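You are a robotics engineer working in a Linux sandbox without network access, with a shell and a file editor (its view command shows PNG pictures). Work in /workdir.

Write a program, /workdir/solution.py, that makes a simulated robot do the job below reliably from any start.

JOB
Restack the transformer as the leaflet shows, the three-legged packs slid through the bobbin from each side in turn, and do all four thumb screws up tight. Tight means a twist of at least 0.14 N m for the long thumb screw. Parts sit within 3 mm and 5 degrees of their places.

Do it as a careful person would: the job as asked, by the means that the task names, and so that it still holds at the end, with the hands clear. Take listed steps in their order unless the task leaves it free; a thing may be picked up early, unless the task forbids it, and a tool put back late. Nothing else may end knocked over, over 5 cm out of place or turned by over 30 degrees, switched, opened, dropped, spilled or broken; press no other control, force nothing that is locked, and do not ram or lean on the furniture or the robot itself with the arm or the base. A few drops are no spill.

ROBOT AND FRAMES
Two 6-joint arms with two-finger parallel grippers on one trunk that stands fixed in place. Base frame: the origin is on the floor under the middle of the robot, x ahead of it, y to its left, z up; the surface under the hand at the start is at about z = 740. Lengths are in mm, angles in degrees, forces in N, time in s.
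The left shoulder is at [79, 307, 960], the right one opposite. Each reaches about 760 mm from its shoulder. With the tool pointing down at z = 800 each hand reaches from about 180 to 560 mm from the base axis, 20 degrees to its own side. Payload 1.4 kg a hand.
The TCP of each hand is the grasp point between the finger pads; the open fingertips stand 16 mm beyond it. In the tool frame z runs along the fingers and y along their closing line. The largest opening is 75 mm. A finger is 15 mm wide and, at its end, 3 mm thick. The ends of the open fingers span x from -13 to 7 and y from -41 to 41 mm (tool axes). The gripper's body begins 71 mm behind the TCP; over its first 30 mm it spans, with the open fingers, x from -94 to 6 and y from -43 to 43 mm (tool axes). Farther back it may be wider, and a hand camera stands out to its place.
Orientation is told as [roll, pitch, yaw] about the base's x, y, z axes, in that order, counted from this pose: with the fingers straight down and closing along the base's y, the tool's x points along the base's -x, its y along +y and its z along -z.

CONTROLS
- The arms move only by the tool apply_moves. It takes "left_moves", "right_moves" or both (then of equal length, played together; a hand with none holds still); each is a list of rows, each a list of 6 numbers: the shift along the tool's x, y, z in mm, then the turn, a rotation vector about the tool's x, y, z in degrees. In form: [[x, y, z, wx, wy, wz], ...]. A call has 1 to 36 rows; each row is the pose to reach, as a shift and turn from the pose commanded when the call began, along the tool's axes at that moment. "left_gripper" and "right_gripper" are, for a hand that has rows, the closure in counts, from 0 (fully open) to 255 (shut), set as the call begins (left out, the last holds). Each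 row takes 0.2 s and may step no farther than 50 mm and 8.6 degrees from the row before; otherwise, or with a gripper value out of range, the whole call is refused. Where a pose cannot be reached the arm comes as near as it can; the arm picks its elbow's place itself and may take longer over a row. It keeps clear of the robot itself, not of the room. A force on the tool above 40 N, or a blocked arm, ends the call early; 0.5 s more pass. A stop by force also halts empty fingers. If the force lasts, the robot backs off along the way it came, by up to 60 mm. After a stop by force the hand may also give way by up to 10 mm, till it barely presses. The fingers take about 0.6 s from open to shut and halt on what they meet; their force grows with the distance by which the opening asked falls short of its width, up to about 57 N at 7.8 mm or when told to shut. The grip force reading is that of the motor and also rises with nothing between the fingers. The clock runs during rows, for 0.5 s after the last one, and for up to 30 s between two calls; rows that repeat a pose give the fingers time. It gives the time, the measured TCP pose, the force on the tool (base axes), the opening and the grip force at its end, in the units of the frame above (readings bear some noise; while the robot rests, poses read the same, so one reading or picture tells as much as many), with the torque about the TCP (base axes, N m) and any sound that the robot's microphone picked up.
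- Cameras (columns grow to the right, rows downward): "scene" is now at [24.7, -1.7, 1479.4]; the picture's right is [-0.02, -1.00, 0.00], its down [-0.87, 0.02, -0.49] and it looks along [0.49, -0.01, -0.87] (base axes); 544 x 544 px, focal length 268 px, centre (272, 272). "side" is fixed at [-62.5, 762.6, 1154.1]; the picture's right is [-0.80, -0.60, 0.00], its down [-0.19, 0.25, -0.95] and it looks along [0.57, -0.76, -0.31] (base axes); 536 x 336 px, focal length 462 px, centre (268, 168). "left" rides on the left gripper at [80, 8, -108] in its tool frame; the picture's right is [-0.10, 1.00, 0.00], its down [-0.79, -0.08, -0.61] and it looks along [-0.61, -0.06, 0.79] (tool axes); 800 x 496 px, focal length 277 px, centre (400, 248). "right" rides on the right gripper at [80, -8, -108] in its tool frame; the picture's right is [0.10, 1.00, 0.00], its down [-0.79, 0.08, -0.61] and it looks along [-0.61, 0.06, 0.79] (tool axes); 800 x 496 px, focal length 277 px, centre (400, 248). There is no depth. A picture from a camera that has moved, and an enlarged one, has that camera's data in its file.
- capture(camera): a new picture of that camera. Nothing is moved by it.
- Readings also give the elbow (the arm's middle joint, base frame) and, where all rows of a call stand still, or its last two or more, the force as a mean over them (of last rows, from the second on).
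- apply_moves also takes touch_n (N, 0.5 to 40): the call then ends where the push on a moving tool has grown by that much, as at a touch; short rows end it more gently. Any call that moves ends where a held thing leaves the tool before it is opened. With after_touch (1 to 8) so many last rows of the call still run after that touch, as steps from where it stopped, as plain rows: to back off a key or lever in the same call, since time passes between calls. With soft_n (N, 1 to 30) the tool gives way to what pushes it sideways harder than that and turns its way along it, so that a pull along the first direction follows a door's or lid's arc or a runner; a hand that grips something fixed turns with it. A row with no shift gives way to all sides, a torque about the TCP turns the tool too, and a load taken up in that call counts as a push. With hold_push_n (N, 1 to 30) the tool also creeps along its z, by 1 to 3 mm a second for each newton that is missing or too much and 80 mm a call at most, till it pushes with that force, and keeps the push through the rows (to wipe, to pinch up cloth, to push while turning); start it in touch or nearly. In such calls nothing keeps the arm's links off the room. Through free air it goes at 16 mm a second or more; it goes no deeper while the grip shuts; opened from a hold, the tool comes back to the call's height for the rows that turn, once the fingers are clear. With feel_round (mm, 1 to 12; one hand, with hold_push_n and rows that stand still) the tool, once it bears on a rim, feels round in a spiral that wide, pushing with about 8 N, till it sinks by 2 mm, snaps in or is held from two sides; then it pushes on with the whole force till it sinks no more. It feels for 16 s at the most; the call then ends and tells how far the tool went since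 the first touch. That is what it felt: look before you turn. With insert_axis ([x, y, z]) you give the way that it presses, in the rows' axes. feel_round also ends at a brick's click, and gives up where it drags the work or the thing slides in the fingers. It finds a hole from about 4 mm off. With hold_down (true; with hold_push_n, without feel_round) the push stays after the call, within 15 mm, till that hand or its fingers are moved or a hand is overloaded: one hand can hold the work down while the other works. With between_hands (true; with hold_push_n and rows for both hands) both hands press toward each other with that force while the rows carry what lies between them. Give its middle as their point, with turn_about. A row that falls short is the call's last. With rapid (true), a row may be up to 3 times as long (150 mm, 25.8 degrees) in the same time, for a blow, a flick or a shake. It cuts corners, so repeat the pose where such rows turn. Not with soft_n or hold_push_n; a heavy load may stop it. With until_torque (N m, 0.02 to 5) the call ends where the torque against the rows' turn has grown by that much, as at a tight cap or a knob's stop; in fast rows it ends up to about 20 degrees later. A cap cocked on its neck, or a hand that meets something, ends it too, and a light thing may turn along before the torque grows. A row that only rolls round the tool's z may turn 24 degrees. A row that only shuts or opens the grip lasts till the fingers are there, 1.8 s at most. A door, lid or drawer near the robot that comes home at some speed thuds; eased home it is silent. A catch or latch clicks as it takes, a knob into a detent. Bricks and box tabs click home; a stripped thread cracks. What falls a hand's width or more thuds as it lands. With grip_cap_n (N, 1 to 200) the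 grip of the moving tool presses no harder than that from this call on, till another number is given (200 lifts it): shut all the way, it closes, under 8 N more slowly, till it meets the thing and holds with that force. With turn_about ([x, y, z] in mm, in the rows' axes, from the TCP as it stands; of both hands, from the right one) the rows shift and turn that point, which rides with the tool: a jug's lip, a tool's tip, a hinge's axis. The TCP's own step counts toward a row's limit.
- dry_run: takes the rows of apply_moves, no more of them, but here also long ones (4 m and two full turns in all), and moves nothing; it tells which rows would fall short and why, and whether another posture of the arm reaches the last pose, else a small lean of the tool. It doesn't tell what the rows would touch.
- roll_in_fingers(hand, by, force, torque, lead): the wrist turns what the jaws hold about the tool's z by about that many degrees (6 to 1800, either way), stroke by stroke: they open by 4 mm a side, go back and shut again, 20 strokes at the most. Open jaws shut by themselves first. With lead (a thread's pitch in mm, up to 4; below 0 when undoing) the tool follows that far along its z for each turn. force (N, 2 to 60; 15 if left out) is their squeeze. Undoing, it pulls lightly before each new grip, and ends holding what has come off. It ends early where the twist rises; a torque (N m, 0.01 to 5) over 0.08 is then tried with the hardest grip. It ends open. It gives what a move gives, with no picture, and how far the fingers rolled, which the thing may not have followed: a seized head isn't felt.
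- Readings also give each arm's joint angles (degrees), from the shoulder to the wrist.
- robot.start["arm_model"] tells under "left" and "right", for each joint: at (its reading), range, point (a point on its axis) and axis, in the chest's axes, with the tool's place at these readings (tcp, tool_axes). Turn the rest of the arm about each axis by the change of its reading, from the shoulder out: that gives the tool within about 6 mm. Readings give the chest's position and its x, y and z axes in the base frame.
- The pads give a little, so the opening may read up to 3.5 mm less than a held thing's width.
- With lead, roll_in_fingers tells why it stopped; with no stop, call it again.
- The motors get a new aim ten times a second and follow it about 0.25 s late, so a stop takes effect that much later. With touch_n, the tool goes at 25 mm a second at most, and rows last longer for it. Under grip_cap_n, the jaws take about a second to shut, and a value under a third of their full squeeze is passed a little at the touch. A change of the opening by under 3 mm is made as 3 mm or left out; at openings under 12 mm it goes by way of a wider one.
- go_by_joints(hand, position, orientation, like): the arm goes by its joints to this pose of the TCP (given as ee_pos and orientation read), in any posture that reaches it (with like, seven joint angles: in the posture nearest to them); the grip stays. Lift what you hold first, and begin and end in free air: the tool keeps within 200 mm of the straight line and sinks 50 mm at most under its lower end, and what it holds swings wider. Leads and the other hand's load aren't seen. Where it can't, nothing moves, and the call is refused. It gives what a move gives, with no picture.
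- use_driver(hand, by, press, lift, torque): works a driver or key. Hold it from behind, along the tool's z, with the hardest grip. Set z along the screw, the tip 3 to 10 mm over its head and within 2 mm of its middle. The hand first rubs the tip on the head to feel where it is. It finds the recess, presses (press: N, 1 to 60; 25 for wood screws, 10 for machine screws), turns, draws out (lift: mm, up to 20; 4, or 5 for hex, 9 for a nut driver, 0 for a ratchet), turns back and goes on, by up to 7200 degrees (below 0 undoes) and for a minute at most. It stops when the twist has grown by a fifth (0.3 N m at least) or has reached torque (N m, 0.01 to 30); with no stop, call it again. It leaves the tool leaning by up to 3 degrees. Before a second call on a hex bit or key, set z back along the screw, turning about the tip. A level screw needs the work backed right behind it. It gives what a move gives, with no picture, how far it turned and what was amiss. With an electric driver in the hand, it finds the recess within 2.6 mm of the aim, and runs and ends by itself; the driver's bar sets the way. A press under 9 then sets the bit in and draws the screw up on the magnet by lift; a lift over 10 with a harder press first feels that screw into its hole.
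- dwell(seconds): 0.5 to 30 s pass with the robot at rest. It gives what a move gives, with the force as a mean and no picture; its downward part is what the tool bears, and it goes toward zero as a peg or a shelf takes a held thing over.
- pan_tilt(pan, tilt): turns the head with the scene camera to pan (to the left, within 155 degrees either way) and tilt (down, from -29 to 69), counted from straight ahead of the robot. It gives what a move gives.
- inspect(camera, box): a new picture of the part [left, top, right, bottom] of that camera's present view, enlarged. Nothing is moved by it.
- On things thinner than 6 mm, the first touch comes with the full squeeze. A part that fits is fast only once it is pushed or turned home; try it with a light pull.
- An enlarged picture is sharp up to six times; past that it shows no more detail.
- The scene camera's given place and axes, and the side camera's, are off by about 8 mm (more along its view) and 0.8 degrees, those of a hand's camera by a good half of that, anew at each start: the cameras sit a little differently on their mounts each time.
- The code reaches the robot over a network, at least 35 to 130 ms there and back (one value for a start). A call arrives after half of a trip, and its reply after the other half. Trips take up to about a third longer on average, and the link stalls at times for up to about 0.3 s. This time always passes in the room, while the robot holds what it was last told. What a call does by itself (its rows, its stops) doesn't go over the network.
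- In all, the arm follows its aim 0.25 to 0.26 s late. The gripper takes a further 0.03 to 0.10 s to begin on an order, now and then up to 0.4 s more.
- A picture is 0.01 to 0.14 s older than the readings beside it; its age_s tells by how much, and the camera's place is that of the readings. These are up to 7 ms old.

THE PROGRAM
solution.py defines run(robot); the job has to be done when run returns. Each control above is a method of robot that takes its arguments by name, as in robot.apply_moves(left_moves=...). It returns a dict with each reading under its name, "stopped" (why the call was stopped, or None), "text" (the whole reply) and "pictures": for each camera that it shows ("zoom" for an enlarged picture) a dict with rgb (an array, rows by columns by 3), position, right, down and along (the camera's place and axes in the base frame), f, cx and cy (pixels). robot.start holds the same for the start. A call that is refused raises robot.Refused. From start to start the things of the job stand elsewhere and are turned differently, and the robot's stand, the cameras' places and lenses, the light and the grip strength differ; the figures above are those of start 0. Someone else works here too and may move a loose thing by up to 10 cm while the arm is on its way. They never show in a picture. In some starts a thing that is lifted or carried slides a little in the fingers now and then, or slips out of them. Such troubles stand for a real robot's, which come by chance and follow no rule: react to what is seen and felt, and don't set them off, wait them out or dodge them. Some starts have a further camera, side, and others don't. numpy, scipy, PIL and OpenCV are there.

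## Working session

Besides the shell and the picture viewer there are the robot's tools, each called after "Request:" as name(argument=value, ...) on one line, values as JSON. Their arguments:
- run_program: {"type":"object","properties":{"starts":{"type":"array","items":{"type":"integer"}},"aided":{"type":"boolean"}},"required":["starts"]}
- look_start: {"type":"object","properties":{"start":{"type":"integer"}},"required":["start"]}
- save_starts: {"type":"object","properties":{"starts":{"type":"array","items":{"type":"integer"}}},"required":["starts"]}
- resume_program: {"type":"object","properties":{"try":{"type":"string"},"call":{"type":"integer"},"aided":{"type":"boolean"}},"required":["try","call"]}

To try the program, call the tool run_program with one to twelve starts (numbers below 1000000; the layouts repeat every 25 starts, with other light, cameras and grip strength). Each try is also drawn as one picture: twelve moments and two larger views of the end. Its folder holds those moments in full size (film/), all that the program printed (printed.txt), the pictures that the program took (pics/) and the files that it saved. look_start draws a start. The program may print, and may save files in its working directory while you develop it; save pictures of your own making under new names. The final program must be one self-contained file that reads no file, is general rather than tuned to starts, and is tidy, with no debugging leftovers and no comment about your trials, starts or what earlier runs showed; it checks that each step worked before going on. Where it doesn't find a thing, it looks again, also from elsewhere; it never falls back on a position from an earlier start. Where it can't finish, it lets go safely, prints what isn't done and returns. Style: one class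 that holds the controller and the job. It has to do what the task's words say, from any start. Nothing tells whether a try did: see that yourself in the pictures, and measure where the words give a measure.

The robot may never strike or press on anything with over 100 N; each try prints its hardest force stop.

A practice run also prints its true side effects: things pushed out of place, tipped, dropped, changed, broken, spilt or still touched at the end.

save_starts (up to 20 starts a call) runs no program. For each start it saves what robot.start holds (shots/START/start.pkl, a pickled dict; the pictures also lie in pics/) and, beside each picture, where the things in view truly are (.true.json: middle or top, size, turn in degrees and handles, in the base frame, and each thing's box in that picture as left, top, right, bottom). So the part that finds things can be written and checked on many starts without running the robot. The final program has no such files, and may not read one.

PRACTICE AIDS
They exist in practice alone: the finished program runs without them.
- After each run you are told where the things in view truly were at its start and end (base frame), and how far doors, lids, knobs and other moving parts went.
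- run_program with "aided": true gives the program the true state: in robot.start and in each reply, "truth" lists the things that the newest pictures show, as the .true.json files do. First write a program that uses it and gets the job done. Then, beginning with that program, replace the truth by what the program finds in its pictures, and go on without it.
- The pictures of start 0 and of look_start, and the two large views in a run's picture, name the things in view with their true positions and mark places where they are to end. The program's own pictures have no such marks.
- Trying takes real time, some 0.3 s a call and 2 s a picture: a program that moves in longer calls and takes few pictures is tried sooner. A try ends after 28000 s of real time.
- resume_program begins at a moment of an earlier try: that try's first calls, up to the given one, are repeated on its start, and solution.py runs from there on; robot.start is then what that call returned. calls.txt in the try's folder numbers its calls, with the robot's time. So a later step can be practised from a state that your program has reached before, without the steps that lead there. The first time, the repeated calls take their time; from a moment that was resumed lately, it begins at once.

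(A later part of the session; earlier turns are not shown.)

```bash
cd /workdir && cat src/job2.py
```

```text
    # ------------------------------------------------------------ planning a grip
    def place_costs(self, hand, places, step):
        """The cost of each tool pose (step's poses by grips) for letting go; without end where the arm doesn't reach."""
        at_goal, at_entry = self.joints_for(hand, places), self.joints_for(hand, shifted(places, step["entry"] + 7 * step["outward"] + [0, 0, 15]))
        costs = np.maximum(strain(at_goal), strain(at_entry)) + step["costs"][:, None] - 0.7 * places[..., :3, 0] @ step["outward"]
        costs += 0.6 * (1 + places[..., 2, 2]) + np.abs(at_goal[..., 4] - 90) / 60
        if step["watched"]:
            costs += 9 * np.maximum(SIDE[hand] * places[..., 1, 2] + 0.55, 0) + 12 * np.maximum(np.abs(places[..., 2, 2]) - 0.35, 0)
        return np.where(np.minimum(reserve(at_goal), reserve(at_entry)) > 4, costs, np.inf)

    def plan(self, thing, T, step, hands=tuple(SIDE), near=None, within=25):
        """The cheapest way to take the part from T to one of the step's poses, or None.
        A cornered part's grip gets by with less room, and so does one that is to stay near a grip already begun."""
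        cornered, world, options = thing.get("cornered", False), self.surroundings(without=thing), []
        least = 1.2 - 0.8 * cornered - 1.2 * (near is not None)
        picks, widths, costs = grip_options(thing["kind"], T, cornered)
        costs = costs + 2.5 * sum(apart(picks, P) < 15 for P in self.failed_grips)
        if near is not None:
            costs = costs + np.where(apart(picks, near) < within, apart(picks, near) / 15, np.inf)

        @lru_cache(maxsize=None)
        def at_pick(hand, i):
            def room(opening, heights):
                return min(self.room_at(hand, hand_bulk(opening), shifted(picks[i], d * way_out(picks[i])), world, 6) for d in heights)

            if room(int(widths[i]), [0]) < least - 0.6:
                return np.inf, 0
            askew = 14 * abs(picks[i, :3, 1] @ T[:3, 2]) * (thing["kind"] is SCREW and widths[i] != HEAD_HEIGHT)
            rooms, spares = [], (20, 12, 6) if thing["kind"] is SCREW and widths[i] < HEAD_HEIGHT else (12, 6)
            for k, spare in enumerate(spares):
                opening = min(int(widths[i] + askew + spare), 75)
                free = room(opening, (0, 14, 34))
                rooms.append((0.4 * (6 - free) + k / (len(spares) - 1) if free > least else np.inf, opening))
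            return min(rooms)[0] + 1.5 * self.screened(hand, picks[i], thing["kind"], T), min(rooms)[1]

        for hand in hands if len(picks) and len(step["poses"]) else ():
            q = self.joints_for(hand, picks)
            left = np.minimum(reserve(q), reserve(self.joints_for(hand, shifted(picks, 40 * way_out(picks)))) + 3)
            able = [i for i in np.flatnonzero((left > 2.8 + least) & np.isfinite(costs)) if not cornered or at_pick(hand, i)[0] < np.inf]
            if able:
                places = step["poses"][:, None] @ (inv(T) @ picks[able])
                total = (costs + strain(q))[able] + self.place_costs(hand, places, step) - SIDE[hand] * T[1, 3] / 800
                options += [(total[g, i], hand, able[i], g) for g, i in np.argwhere(np.isfinite(total))]
        best = None
        for cost, hand, i, g in sorted(options, key=lambda option: option[0]):
            if best and cost >= best["cost"] - 0.3:
                break
            cost += at_pick(hand, i)[0]
            if cost < (best["cost"] if best else np.inf):
                room = self.room_to_place(hand, step["poses"][g] @ inv(T) @ picks[i], widths[i], step, world)
                if room > 1.0 and (not best or cost + 0.4 * (6 - room) < best["cost"]):
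                    best = {"cost": cost + 0.4 * (6 - room), "hand": hand, "pick": picks[i], "opening": at_pick(hand, i)[1],
                            "width": widths[i], "goal": step["poses"][g], "cornered": cornered}
        return best

    def screened(self, hand, pick, kind, T):
        """The share of a part at T that the rack or the work hides from the hand's camera over its grip."""
        eye = (shifted(pick, 30 * way_out(pick)) @ self.mount(hand))[:3, 3]
        return hidden(move(T, kind["points"][::4]), eye, self.fixed_solids()).mean()

    def room_to_place(self, hand, T, width, step, world):
        """The hand's clearance, beyond what the step needs, as it lets go at T; none if it hides from the scene camera what that has to watch."""
        if step["watched"]:
            shank = step["poses"][0, :3, 3] - [(0, 0, depth) for depth in (40, 30, 20, 10)]
            if hidden(shank, self.scene_pose[:3, 3], self.arm_solids(hand, shifted(T, step["entry"]))).any():
                return 0.0
        room, spare, wide = 6.0, 4.0 * step["watched"], min(int(width) + step["kind"]["release"] - 1, 75)
        for opening, at in ((wide, T), (int(width), T), (int(width), shifted(T, step["entry"])), (wide, shifted(T, 20 * way_out(T)))):
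            if room > 0:
                room = min(room, self.room_at(hand, hand_bulk(opening), at, world, 6 + spare) - spare)
        if step.get("deep") and room > 1.1:
            room = min(room, max(1.1, 2 + self.room_at(hand, hand_bulk(wide), lifted(T, -DEEPER), world, 6) / 1.5))
        return room

    def goal_for(self, step, otherwise=None):
        """The step's cheapest pose for the part as it is held."""
        hand, world = self.held["hand"], self.surroundings()
        places = step["poses"] @ inv(self.held["grip"])
        costs = self.place_costs(hand, places[:, None], step)[:, 0]
        for g in np.argsort(costs)[:np.isfinite(costs).sum()]:
            if self.room_to_place(hand, places[g], self.held["width"], step, world) > 0.5:
                return step["poses"][g]
        return otherwise

    def free_spots(self, thing):
        """Clear places on the board within easy reach, one for each hand."""
        taken = bulk([(self.work, ORIGIN), (RACK_SHAPE, self.board)] + self.rails + self.items(thing))["points"][:, :2]
        spots = move(self.board, [(x, y, 0) for x in range(-125, 106, 15) for y in range(-345, 346, 15)])[:, :2]
        room = np.array([np.linalg.norm(taken - spot, axis=1).min() for spot in spots])
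        middles = [move(inv(self.foot_pose()), [380, 60 * SIDE[hand], TABLE_HEIGHT])[:2] for hand in SIDE]
        return [spots[np.argmin(np.linalg.norm(spots - middle, axis=1) + 12 * np.maximum(58 - room, 0))] for middle in middles]

    def step_aside(self, thing, rests, then=None):
        """A move that lays the part on the board; each pose is priced by the move that is to follow from there.
        A straight pack or a bracket may be let go aslant, since it tips onto its broad face."""
        kind, poses, costs = thing["kind"], [], []
        for spot in self.free_spots(thing):
            for rest, yaw in [(rest, yaw) for rest in rests for yaw in range(0, kind["period"], 30)]:
                plan = self.plan(thing, laid_down(kind, turn("z", yaw) @ rest, spot, self.board), then) if then else {"cost": 0.0}
                for slant in (0, 22, -22, 42, -42)[:5 if rest is LEVEL and kind["long_axis"] == 0 else 1] if plan else ():
                    T = laid_down(kind, turn("z", yaw) @ rest @ turn("x", slant), spot, self.board)
                    poses += [T @ twin for twin in twins_of(kind)]
                    costs += [plan["cost"] + abs(slant) / 20] * len(twins_of(kind))
        return {"kind": kind, "poses": np.array(poses), "costs": np.array(costs), "entry": np.array([0, 0, 14.0]), "outward": np.zeros(3), "watched": False}

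    def choose(self, step):
        """The part to take next, its move and the plan for that: the step itself, or else a move aside that makes the step easy."""
        kind = step["kind"]
        if not self.loose(kind):
            self.search_for(kind)
        moves, options = [step], []
        for stage, rests in enumerate(([], kind["rests"][:1], kind["rests"][1:], [])):
            moves += [self.step_aside(self.loose(kind)[0], rests, moves[-1])] if rests else []
            for thing in self.loose(kind):
                thing["cornered"] = stage == 3
                for move_ in moves[1:] if stage == 3 else moves[stage:]:
                    plan = self.plan(thing, thing["T"], move_)
                    options += [(plan["cost"] + (move_ is not step) + 2 * thing.get("failures", 0), thing, move_, plan)] if plan else []
            log('  options', stage, [round(float(o[0]), 1) for o in options])  #D
            if options and min(option[0] for option in options) < (6, 11, 11, np.inf)[stage]:
                _, thing, move_, plan = min(options, key=lambda option: option[0])
                thing["cornered"] = plan["cornered"]
                return thing, move_, plan
        for thing in [t for t in self.things if not t["placed"] and (t["kind"] is kind or np.linalg.norm(t["T"][:2, 3]) < 95)]:
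            hand = self.nearer_hand(thing["T"][:3, 3])
            seen = self.view_from_above(hand, move(thing["T"], thing["kind"]["points"][::4])) and self.look_at(hand, thing, 12)
            if seen and thing["kind"] is BRACKET and (np.abs(thing["T"][:3, 3]) < (48, 45, 12)).all():
                hand = self.drag_out(thing)
            self.look_for(hand, thing, not seen)
        raise RuntimeError("no hand can take a %s" % kind["name"])

    def nearer_hand(self, point):
        return "left" if move(self.foot_pose(), point)[1] > 0 else "right"

    def loose(self, kind):
        return [t for t in self.things if t["kind"] is kind and not t["placed"]]

    def placed(self, kind):
        return [t for t in self.things if t["kind"] is kind and t["placed"]]

    def search_for(self, kind):
        """Looks for a missing part, with the scene camera and then with the hands' cameras."""
        self.survey()
        for spot in SEARCH_SPOTS:
            if self.loose(kind):
                return
            points = move(self.board, [(spot[0] + x, spot[1] + y, BOARD_Z + 2) for x in (-20, 0, 20) for y in (-60, 0, 60)])
            hand = self.nearer_hand(points[4])
            if self.view_from_above(hand, points):
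                self.notice(self.picture(hand, points, 70), 10, [kind])
        if not self.loose(kind):
            self.ghosts = []
            raise RuntimeError("a %s is nowhere to be seen" % kind["name"])

    # ------------------------------------------------------------ taking a part
    def sight_board(self, hand, view, place, radius):
        """Corrects the hand's pose by all that should show round a place on the board; gives the correction if it is too doubtful to make."""
        frame = pose(None, place)
        items = [(self.work, ORIGIN), (FIXTURE, self.board)] + [(m, T) for m, T in self.rails + self.items(self.held) if np.linalg.norm(T[:3, 3] - place) < 220]
        model, spread = joined(items, view, frame), np.array([0.35, 0.35, 0.3, 0.04, 0.04, 0.05]) * radius
        starts = [frame] + search(model, [shifted(frame, k * radius * unit(view["T"][:3, 3] - place)) for k in (-0.6, -0.3, 0, 0.3, 0.6)], view, radius, keep=6)
        fit = max((refine(model, T, [view], spread, frame, (2.5, 1.6, 1.2, 0.8)) for T in starts), key=evidence)
        log('  board', round(fit["match"], 2), fit["count"], twist(fit["T"], frame))  #D
        return self.anchor(hand, view, fit["T"] @ inv(frame)) if trusted(fit) else fit["T"] @ inv(frame)

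    def look_at(self, hand, thing, radius):
        """Measures a lying part, and its neighbours, with the hand's camera; tells whether it is there, or hidden as it should be."""
        view = self.picture(hand, move(thing["T"], thing["kind"]["points"]), 55)
        doubtful = self.sight_board(hand, view, thing["T"][:3, 3], radius)
        keep(self, view, 'look')  #D
        if self.in_view(thing, view) < 0.3:
            return True
        score, T = self.refit(thing, view, radius)
        if radius > 5 and score < (0.66 if thing["kind"] is SCREW else 0.6):
            uv = project(view, move(thing["T"], thing["kind"]["painted"].mean((0, 1))))[0]
            fit = fit_lying(thing["kind"], uv, view, self.known_solids(thing), self.board, self.board @ self.leaflet)
            log('  anew', round(fit["score"], 2), twist(fit.get("T", T), thing["T"]))  #D
            if fit["score"] > score + (0.01 if thing["kind"] is SCREW else 0.05):
                score, T = fit["score"], self.settled(thing["kind"], fit["T"], view)
        if score < (LIKELY if radius > 5 else LIKELY - 0.08):
            return False
        if doubtful is not None and np.linalg.norm((doubtful @ thing["T"] - T)[:2, 3]) < 1.5:
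            self.anchor(hand, view, doubtful)
            T = self.settled(thing["kind"], inv(doubtful) @ T, view)
        thing["T"] = T
        for other in self.things if radius > 5 else ():
            if other is not thing and not other["placed"] and self.in_view(other, view) > 0.6:
                score, T = self.refit(other, view, 6)
                if score > LIKELY + 0.1:
                    other["T"] = T
        self.discover(view, [thing["kind"]] if radius > 5 else [])
        return True

    def view_from_above(self, hand, points):
        """Brings the hand's camera to where it sees the points from above; tells whether there is such a place."""
        T = self.viewpoint(hand, points, lambda direction, q: strain(q) + 3 * direction[2], (190, 240), self.fixed_solids(), 30, (50, 65, 80, 90))
        if T is not None:
            self.park(OTHER[hand])
            self.travel(hand, T, 25)
        return T is not None

    def pick(self, thing, step, plan):
        """Takes the part, looking again on the way down; gives the plan as carried out, or None."""
        hand, kind = plan["hand"], thing["kind"]
        self.park(OTHER[hand])
        if self.screened(hand, plan["pick"], kind, thing["T"]) > 0.4 and self.view_from_above(hand, move(thing["T"], kind["points"][::4])):
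            if not self.look_at(hand, thing, 12):
                return self.look_for(hand, thing)
            plan = self.plan(thing, thing["T"], step, (hand,), plan["pick"])
            if plan is None:
                return None
        self.travel(hand, shifted(plan["pick"], 42 * way_out(plan["pick"])))
        self.jaws(hand, plan["opening"])
        for height, radius in ((42, 12), (16, 4)):
            if radius < 5:
                self.approach(hand, shifted(plan["pick"], height * way_out(plan["pick"])), 8 * way_out(plan["pick"]), 2.5, tries=2)
            if not self.look_at(hand, thing, radius):
                self.withdraw(hand)
                return self.look_for(hand, thing)
            earlier, plan = plan, self.plan(thing, thing["T"], step, (hand,), plan["pick"], 25 if radius > 5 else 12)
            if plan is None:
                return self.withdraw(hand)
            if plan["opening"] != earlier["opening"]:
                self.jaws(hand, plan["opening"])
        if not self.grasp(hand, thing, plan["pick"], plan["width"], plan["opening"]):
            self.failed_grips.append(plan["pick"])
< truncated lines 228-279 >
..."""Fits the held part in the view, also if it has slid in the fingers."""
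        thing, kind = self.held, self.held["kind"]
        hand, T = thing["hand"], self.pose_of(thing)
        P = self.tool_pose(hand)
        views = [crop(view, T[:3, 3], 90, self.known_solids(thing))]
        axes = np.kron(np.eye(2), P[:3, :3].T)
        loose = axes.T @ np.diag(1 / np.array([4, 1, 4, 2, kind["pivot"], 2]) ** 2) @ axes
        fit = refine(kind, T, views, 16 * loose, None, (1.0, 0.6, 0.4, 0.3))

        def worth(item):
            return evidence(item) - 1.5 * twist(item["T"], T) @ loose @ twist(item["T"], T)

        if fit["match"] < 0.9 * thing["match"] or not thing["match"]:
            pivots = [P @ grip for grip in pivoted(thing["grip"], 18 if kind["pivot"] > 4 else 0)]
            need = worth(fit) + (0.06 if thing["match"] else -0.02) * fit["count"]
            for start in [T] + search(kind, pivots, views[0], 9):
                wide = refine(kind, start, views, loose, None, (2.5, 1.6, 1.0, 0.6, 0.4, 0.3))
                if worth(wide) > need:
                    fit = max(wide, polish(kind, wide, views, loose, T), key=worth)
                    need = worth(fit)
        log('  grip', round(fit["match"], 2), fit["count"], twist(inv(P) @ fit["T"], thing["grip"]))  #D
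        if fit["match"] > 0.4:
            thing["grip"], thing["match"] = inv(P) @ fit["T"], fit["match"]

    # ------------------------------------------------------------ putting a part in its place
    def sight_work(self, hand, radius):
        """A picture of the work, by which the hand's pose is corrected."""
        points = np.vstack([FOOT["points"]] + [move(self.pose_of(t), t["kind"]["points"]) for t in self.things if t["placed"] or t is self.held])
        view = self.picture(hand, points, 2 + radius)
        fit = self.fit_foot(view, radius)
        if not trusted(dict(fit, match=fit["match"] - 0.08)):
            fit = max(fit, self.fit_foot(view, 14), key=lambda item: item["match"])
        log('  work', hand, round(fit["match"], 2), fit.get("count"), twist(fit["T"], ORIGIN))  #D
        if fit["match"] > 0.3 and np.linalg.norm(fit["T"][:3, 3]) > 1.2:
            self.anchor(hand, view, fit["T"])
            fit = self.fit_foot(view, 4)
            log('   again', round(fit["match"], 2), fit.get("count"), twist(fit["T"], ORIGIN))  #D
        if not trusted(fit):
            keep(self, view, 'nofoot')  #D
            raise RuntimeError("the foot doesn't show in the %s hand's picture" % hand)
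        self.anchor(hand, view, fit["T"])
        return view

    def sight_load(self, radius):
        """Measures where the held part is over the work; a screw is seen by the other hand, since its head hides it from above."""
        thing, hand = self.held, self.held["hand"]
        if thing["kind"] is SCREW:
            views = self.two_views(OTHER[hand])
            pivots = [self.tool_pose(hand) @ T for T in pivoted(thing["grip"], 18 if radius > 5 else 6)]
            T = self.fit_screw(thing, views, pivots, radius + 4)
            if T is None:
                raise RuntimeError("the screw doesn't show in the fingers")
            log('  grip', twist(inv(self.tool_pose(hand)) @ T, thing["grip"]))  #D
            thing["grip"] = inv(self.tool_pose(hand)) @ T
        else:
            views = [self.sight_work(hand, radius)]
            self.measure_grip(views[0])
        for view in views:  #D
            keep(self, view, 'work')  #D
        return views

    def measure_placed(self, thing, views, radius=2.0, least=0.35):
        """Measures where a part lies on its level in the stack; tells whether it shows there."""
        kind, T = thing["kind"], thing["T"]
        views = [crop(view, T[:3, 3], 80, self.known_solids(thing)) for view in views]
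        starts = [shifted(T, (x, y, 0)) for x, y in ((0, 0), (1.2, 0), (-1.2, 0), (0, 1.5), (0, -1.5))] + search(kind, [T], views[0], radius, True, 0.3)
        fits = [refine(kind, start, views, (radius, radius, 0.01, 0.01, 0.01, 1.5 * radius), T, (1, 0.6, 0.4, 0.3)) for start in starts]
        fit = max(fits, key=evidence)
        log('  placed', kind["name"], round(fit["match"], 2), fit["count"], twist(fit["T"], thing["goal"])[[0, 1, 5]])  #D
        if fit["match"] > least:
            thing["T"] = fit["T"]
        return fit["match"] > least

    def is_at(self, goal, tolerance):
        """Whether the held part rests within the tolerance of a pose."""
        thing = self.held
        miss = self.miss(thing["hand"], goal @ inv(thing["grip"]), move(thing["grip"], thing["kind"]["marks"]))
        log('  at', twist(self.pose_of(thing), goal), miss, truths(self.pose_of(thing)[:3, 3], 4))  #D
        return bool((miss < tolerance).all())

    def bring(self, goal, run_up, tolerance, tries=4):
        """Brings the held part to a pose by the readings."""
        thing = self.held
        return self.approach(thing["hand"], goal @ inv(thing["grip"]), run_up, tolerance, move(thing["grip"], thing["kind"]["marks"]), tries)

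    def steer(self, goal, run_up, tolerance, rounds=4):
        """Brings the held part to a pose, checked by pictures; tells whether it rests there."""
        for _ in range(rounds):
            self.bring(goal, run_up, tolerance)
            self.sight_load(3)
            if self.is_at(goal, tolerance):
                return True
        return False

    def carry(self, *goals, **options):
        self.glide(self.held["hand"], *[goal @ inv(self.held["grip"]) for goal in goals], **options)

    def side_step(self, outward):
        """A run-up from above and from one side, by which the play in the first joint of the holding arm is taken up."""
        across = turn("z", self.joints(self.held["hand"])[0])[:, 1]
        return 5 * np.copysign(1, across @ outward) * across + [0, 0, 3]

    def seat_bobbin(self, goal, entry):
        """Lowers the bobbin into the frame; from the frame's rim it is lifted and aimed anew."""
        for _ in range(6):
            self.steer(shifted(goal, entry), self.side_step((1, 0, 0)), (0.55, 0.55, 1.2), 3)
            self.carry(lifted(goal, 6), step=2.5)
            if self.pose_of(self.held)[2, 3] < goal[2, 3] + 8:
                self.carry(lifted(goal, 0.8), step=2.5)
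                self.sight_load(3)
                if self.is_at(goal, 2.5):
                    return
        raise RuntimeError("the bobbin doesn't go into the frame")

    def enter_bobbin(self, goal, outward):
        """Feeds the first millimetres of a three-legged pack into the bobbin, swaying till its legs pass the flange; the arm sinks as it sways."""
        sways, rise = ((32.4, 0), (31.7, 1.4), (31, -1.4), (30.3, 1.4), (29.6, -1.4), (29, 0), (28, 0)), 0.8
        for _ in range(5):
            self.steer(shifted(goal, 35 * outward), 5 * outward + [0, 0, 0.5], (0.9, 1.6, 0.75), 3)
            self.carry(*[shifted(goal, depth * outward + [x, 0, rise]) for depth, x in sways], step=1.5)
            self.sight_load(3)
            if self.is_at(shifted(goal, 28 * outward), (1.8, 2.2, 1.6)):
                return
            rise = np.clip(rise + 0.7 * (goal - self.pose_of(self.held))[2, 3], -0.8, 2.2)
        raise RuntimeError("a three-legged pack doesn't enter the bobbin")

    def slide_in(self, goal, outward):
        """Slides a three-legged pack through the bobbin, clear of the layer below, in short moves."""
        hand, level = self.held["hand"], lifted(goal, 2.5 if goal[2, 3] < STACK_Z - LAYER else 1.2)
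        self.enter_bobbin(level, outward)
        for depth in (20, 12, 4):
            station = shifted(level, depth * outward)
            self.carry(station, step=2.5)
            if not self.is_at(station, (2.5, 3.5, 3.2)):
                raise RuntimeError("a three-legged pack sticks in the bobbin")
            self.learn(hand, station @ inv(self.held["grip"]))
        self.sight_load(3)
        if not self.steer(lifted(goal, 0.9), 3.5 * outward, (0.7, 0.8, 1.0), 2) and not self.is_at(goal, (1.5, 2.5, 2.5)):
            raise RuntimeError("a three-legged pack doesn't go all the way in")

    def lay_on_stack(self, goal, outward):
        """Brings a straight pack or a bracket over its place and up to the bobbin's flange; sets it right if it is then seen askew."""
        thing, hand, near = self.held, self.held["hand"], shifted(goal, 0.6 * outward + [0, 0, 1.0])
        run_up, tolerance = 3 * outward + [0, 0, 2.5], (0.55, 1.0, 0.9)
        self.steer(near, run_up, tolerance, 3)
        for _ in range(5):
            if not self.is_at(near, (1.2, 2.0, 1.6)):
                raise RuntimeError("a %s doesn't come to its place" % thing["kind"]["name"])
            self.carry(shifted(goal, -1.2 * outward + [0, 0, 0.8]), step=0.7)
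            if not self.measure_placed(thing, self.leave(goal), 4):
                break
            if (np.abs(twist(thing["T"], goal)[[0, 1, 5]]) < (2.2 if thing["kind"] is BRACKET else 1.4, 2.2, 2.5)).all():
                return
            self.grasp(hand, thing, thing["T"] @ inv(thing["grip"]), thing["width"], thing["width"] + 8)
            if not self.held:
                break
            self.bring(near, run_up, tolerance)
            self.sight_work(hand, 3)
            self.bring(near, run_up, tolerance)
        thing["placed"] = False
        raise RuntimeError("a %s doesn't lie in its place" % thing["kind"]["name"])

    def let_go(self):
        thing = self.held
        thing["T"] = self.pose_of(thing)
        self.held, self.retreat = None, None
        self.jaws(thing["hand"], thing["width"] + thing["kind"]["release"], 3)
        self.withdraw(thing["hand"], 25)

    def leave(self, goal):
        """Lets the part go in its place; gives a view of it from above that."""
        thing = self.held
        self.let_go()
        T = pose(turn("z", rotvec(thing["T"] @ inv(goal))[2]) @ goal[:3, :3], (*thing["T"][:2, 3], goal[2, 3]))
        thing.update(placed=True, goal=goal, T=T, flush=False, snug=False, doubted=False)
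        view = self.sight_work(thing["hand"], 4)
        keep(self, view, 'left')  #D
        log('  TRUTH', truths(goal[:3, 3], 16))  #D
        return [view]

    def place(self, step, goal):
        """Puts the held part in its place."""
        thing, hand, outward = self.held, self.held["hand"], step["outward"]
        entry = shifted(goal, step["entry"])
        self.travel(hand, shifted(entry, 5 * outward + [0, 0, 18]) @ inv(thing["grip"]), 12)
        self.sight_load(8)
        self.steer(shifted(entry, 3 * outward + [0, 0, 3]), 4 * outward + [0, 0, 3], 2.0, 1)
        self.retreat = shifted(entry, 4 * outward) @ inv(thing["grip"])
        if thing["kind"] is BOBBIN:
            self.seat_bobbin(goal, step["entry"])
            self.measure_placed(thing, self.leave(goal))
        elif thing["kind"] is E_PACK:
            self.slide_in(goal, outward)
            self.measure_placed(thing, self.leave(goal))
        else:
            self.lay_on_stack(goal, outward)

    def lay_down(self, aside):
        """Lays the held part on the board, at one of the move's poses."""
        thing, hand, goal = self.held, self.held["hand"], self.goal_for(aside)
        if goal is None:
            raise RuntimeError("there is no place to lay a %s down" % thing["kind"]["name"])
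        self.travel(hand, lifted(goal, 22) @ inv(thing["grip"]), 12)
        view = self.picture(hand, np.vstack([FOOT["points"], move(self.pose_of(thing), thing["kind"]["points"])]), 10)
        fit = self.fit_foot(view, 8)
        if fit["match"] > 0.5:
            self.anchor(hand, view, fit["T"])
        self.measure_grip(view)
        self.bring(lifted(goal, 8), (0, 0, 6), 1.5, 2)
        self.carry(lifted(goal, 0.5), step=2.5)
        self.let_go()
        if thing["kind"]["long_axis"] == 0 and max((goal @ twin)[2, 2] for twin in thing["kind"]["twins"]) > 0.7:
            thing["T"] = laid_down(thing["kind"], turn("z", bearing(goal[:3, 0])), thing["T"][:2, 3], self.board)

    def back_off(self):
        """Finds out whether the part is still held, and takes the hands back from the work."""
        thing = self.held
        if thing:
            hand = thing["hand"]
            self.resume_step(hand)
            self.jaws(hand, 0, 2)
            if not self.has_width(hand, thing["width"]):
                self.things, self.held = [t for t in self.things if t is not thing], None
                self.jaws(hand, thing["width"] + 8, 3)
            elif self.retreat is not None:
                self.glide_near(hand, self.retreat, 3)
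        self.retreat = None
        for hand in SIDE:
            if self.tool_pose(hand)[2, 3] < 110:
                if not self.holds(hand) and self.reply[hand + "_grip_force"] > 3:
                    self.resume_step(hand)
                    self.jaws(hand, self.opening(hand) + 14, 3)
                self.withdraw(hand, 25)

    def put_away(self):
        """Lays what is held on the board."""
        thing = self.held
        if thing:
            with suppress(RuntimeError):
                self.park(OTHER[thing["hand"]])
            thing["match"] = 0.0
            self.measure_grip(self.picture(thing["hand"], move(self.pose_of(thing), thing["kind"]["points"]), 15))
            aside = self.step_aside(thing, thing["kind"]["rests"])
            if self.goal_for(aside) is None:
                upright = tool(0, -15) @ thing["grip"]
                aside = self.step_aside(thing, [upright[:3, :3], turn("z", 180) @ upright[:3, :3]])
            self.lay_down(aside)

    def set_down(self):
        """Lowers what is held till it touches something, and lets it go there."""
        thing = self.held
        if thing:
            points = move(self.pose_of(thing), thing["kind"]["points"])
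            self.resume_step(thing["hand"])
            with suppress(RuntimeError):
                self.carry(lifted(self.pose_of(thing), (floor_height(points, self.board) - points[:, 2]).max()), step=4, touch_n=15)
            self.let_go()

    def recover(self):
        self.back_off()
        self.put_away()
        if self.rails:
            self.survey()

    def do_step(self, step):
        """Takes a part of the step's kind and puts it in its place, or first lays it where it is easier to take."""
        thing, move_, plan = self.choose(step)
        log('STEP' if move_ is step else 'ASIDE', step["kind"]["name"], plan["hand"], round(plan["cost"], 1), twist(thing["T"], ORIGIN), self.joints_for(plan["hand"], plan["pick"]).round(), self.joints_for(plan["hand"], plan["goal"] @ inv(thing["T"]) @ plan["pick"]).round())  #D
        plan = self.pick(thing, move_, plan)
        if plan is None:
            thing["failures"] = thing.get("failures", 0) + 1
        elif move_ is not step:
            self.lay_down(move_)
        elif step["kind"] is SCREW:
            self.put_screw(self.goal_for(step, plan["goal"]))
        else:
            self.place(step, self.goal_for(step, plan["goal"]))
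```

```bash
cd /workdir && sed -n 266,333p src/job.py; echo -------; sed -n 226,281p src/job2.py
```

```text
    def travel(self, hand, T, margin=15.0):
        """Takes the hand to a pose by a way with ample room, or else with about that margin."""
        self.resume_step(hand)
        if np.linalg.norm(twist(T, self.tool_pose(hand))) > 90:
            self.fix[hand] = ORIGIN
        spare, way = self.route(hand, self.joints_for(hand, T), max(margin, 27))
        if spare < 0:
            spare, way = self.route(hand, self.joints_for(hand, T), margin)
        if spare < -0.7 * margin:
            raise RuntimeError("no free way for the %s hand" % hand)
        self.swing(hand, *way)

    def park(self, hand):
        rest = inv(self.foot_pose()) @ tool(20 * SIDE[hand], 0, 0, [250, 520 * SIDE[hand], 1000])
        if np.linalg.norm(twist(rest, self.tool_pose(hand))) > 40:
            self.travel(hand, rest, 25)

    def park_both(self):
        """Parks the hands; one that has no free way goes after the other."""
        with suppress(RuntimeError):
            self.park("left")
        self.park("right")
        self.park("left")

    # ------------------------------------------------------------ looking
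    def cover(self, camera):
        """The solids of the robot that may stand in a camera's way."""
        hands = [s for hand in SIDE for model, T in self.hand_items(hand)[:1]
                 for s in moved_solids(T, model["solids"][:9] if hand == camera else model["solids"])]
        return hands + (moved_solids(inv(self.foot_pose()), TRUNK["solids"]) if camera == "scene" else [])

    def eye(self, camera):
        return self.scene_pose if camera == "scene" else self.tool_pose(camera) @ self.mount(camera)

    def picture(self, camera, points, margin=8.0):
        """A view of the camera, enlarged to hold the points and margin mm round them."""
        lens = dict(self.lenses[camera], T=self.eye(camera))
        full = np.array(lens["rgb"].shape[1::-1])
        uv, depth = project(lens, points)
        pad = margin * lens["f"] / max(depth.mean(), 50)
        low, high = np.clip(uv.min(0) - pad, 0, full), np.clip(uv.max(0) + pad, 0, full)
        size = full * np.clip(((high - low) / full).max(), 1 / 6, 1)
        corner = np.clip((low + high - size) / 2, 0, full - size)
        reply = self.robot.inspect(camera=camera, box=[int(v) for v in np.r_[corner, corner + size]])
        return make_view(reply["pictures"]["zoom"], lens["T"], self.cover(camera))

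    def overview(self):
        """Enlarged tiles of the scene camera over the whole board, joined into one view."""
        uv = project(dict(self.lenses["scene"], T=self.scene_pose), move(self.board, [(x, y, BOARD_Z) for x in (TABLE_EDGE_X, FAR_X) for y in (-490, 490)]))[0]
        low, high = np.clip(uv.min(0), 0, 544), np.clip(uv.max(0), 0, 544)
        counts = np.ceil((high - low) / 105).astype(int)
        size = int(((high - low) / counts).max())
        left, top = np.clip((low + high - counts * size) / 2, 0, 544 - counts * size).astype(int).tolist()
        tiles = [[self.robot.inspect(camera="scene", box=[u, v, u + size, v + size])["pictures"]["zoom"]
                  for u in range(left, left + counts[0] * size, size)] for v in range(top, top + counts[1] * size, size)]
        whole = dict(tiles[0][0], rgb=np.vstack([np.hstack([tile["rgb"] for tile in row]) for row in tiles]))
        return make_view(whole, self.scene_pose, self.cover("scene"))

    def viewpoints(self, hand, target, distances, heights=(35, 50, 65, 80)):
        """Reachable tool poses from which the hand's camera looks at the target past its fingers."""
        poses = []
        for height in heights:
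            for heading in range(0, 360, 20):
                towards = turn("z", heading) @ turn("y", height)
                for spin in (0, 45, -45, 90, -90):
                    R = towards @ turn("x", spin) @ turn("y", -76) @ DOWN
                    poses += [pose(R, target - d * towards[:, 0] - R @ self.mount(hand)[:3, 3]) for d in distances]
-------
        if not self.grasp(hand, thing, plan["pick"], plan["width"], plan["opening"]):
            self.failed_grips.append(plan["pick"])
            return self.look_for(hand, thing)
        self.glide_near(hand, shifted(plan["pick"], 35 * way_out(plan["pick"])), 8)
        self.measure_grip(self.picture(hand, move(self.pose_of(thing), kind["points"]), 12))
        return plan

    def grasp(self, hand, thing, T, width, opening):
        """Brings the open fingers to T and shuts them on the part; tells whether they hold it."""
        self.approach(hand, T, 7 * way_out(T), (1.3, 1.3, 0.8), FINGER_MARKS[:2] * [1, 0.4, 1])
        log('  at pick', twist(self.tool_pose(hand), T))  #D
        grip = inv(T) @ thing["T"]
        grip[[0, 2], 3] = (inv(self.tool_pose(hand)) @ thing["T"])[[0, 2], 3]
        if thing["kind"] is SCREW:
            axis, middle = grip[:3, 2], move(grip, move(inv(grip), PAD) * [0, 0, 1])
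            squared = unit(axis * ([0, 1, 0] if width == HEAD_HEIGHT else [1, 0, 1]))
            grip = pose(from_rotvec(np.degrees(np.cross(axis, squared))), middle) @ shifted(grip, -middle)
        self.jaws(hand, 0, 7, grip_cap_n=thing["kind"]["force"])
        log('  gripped', self.opening(hand), self.reply[hand + "_grip_force"])  #D
        if not self.has_width(hand, width):
            self.jaws(hand, opening, 3)
            self.withdraw(hand)
            return False
        thing.update(hand=hand, grip=grip, width=width, match=0.0, placed=False)
        self.held = thing
        return True

    def has_width(self, hand, width):
        return max(width - 4, 0.25) < self.opening(hand) < width + 2.5

    def withdraw(self, hand, height=35):
        self.resume_step(hand)
        T = self.tool_pose(hand)
        self.glide_near(hand, shifted(T, height * way_out(T)), 10)

    def drag_out(self, thing):
        """Draws a bracket away from the stack, the shut fingertips pressed on its leaf that lies flat; tells which hand did."""
        site = min(move(thing["T"], [(0, -1, 1), (0, 9, 10.5)]), key=lambda point: point[2])
        outward = np.sign(site) * np.eye(3)[np.argmax(np.abs(site[:2]) - [33, 27.5])]
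        hand, (T,), _ = self.come_over([site + [0, 0, 7.5]], (0, 90, -90), 0)
        self.approach(hand, T, (0, 0, 6), 1.0, tries=3)
        self.glide(hand, lifted(T, -7), lifted(T, -7), shifted(T, 22 * outward - [0, 0, 7]), step=2.5)
        log('  dragged', twist(self.tool_pose(hand), T), self.reply[hand + "_wrist_force"], truths(site, 50))  #D
        self.withdraw(hand, 60)
        return hand

    def look_for(self, hand, thing, in_vain=True):
        """Forgets a part that is not as it seemed, and looks round for it."""
        self.things = [t for t in self.things if t is not thing]
        self.ghosts += [thing["T"][:3, 3]] * in_vain
        self.notice(self.picture(hand, thing["T"][None, :3, 3], 130), 8, [thing["kind"]])

    def measure_grip(self, view):
        """Fits the held part in the view, also if it has slid in the fingers."""
        thing, kind = self.held, self.held["kind"]
        hand, T = thing["hand"], self.pose_of(thing)
```

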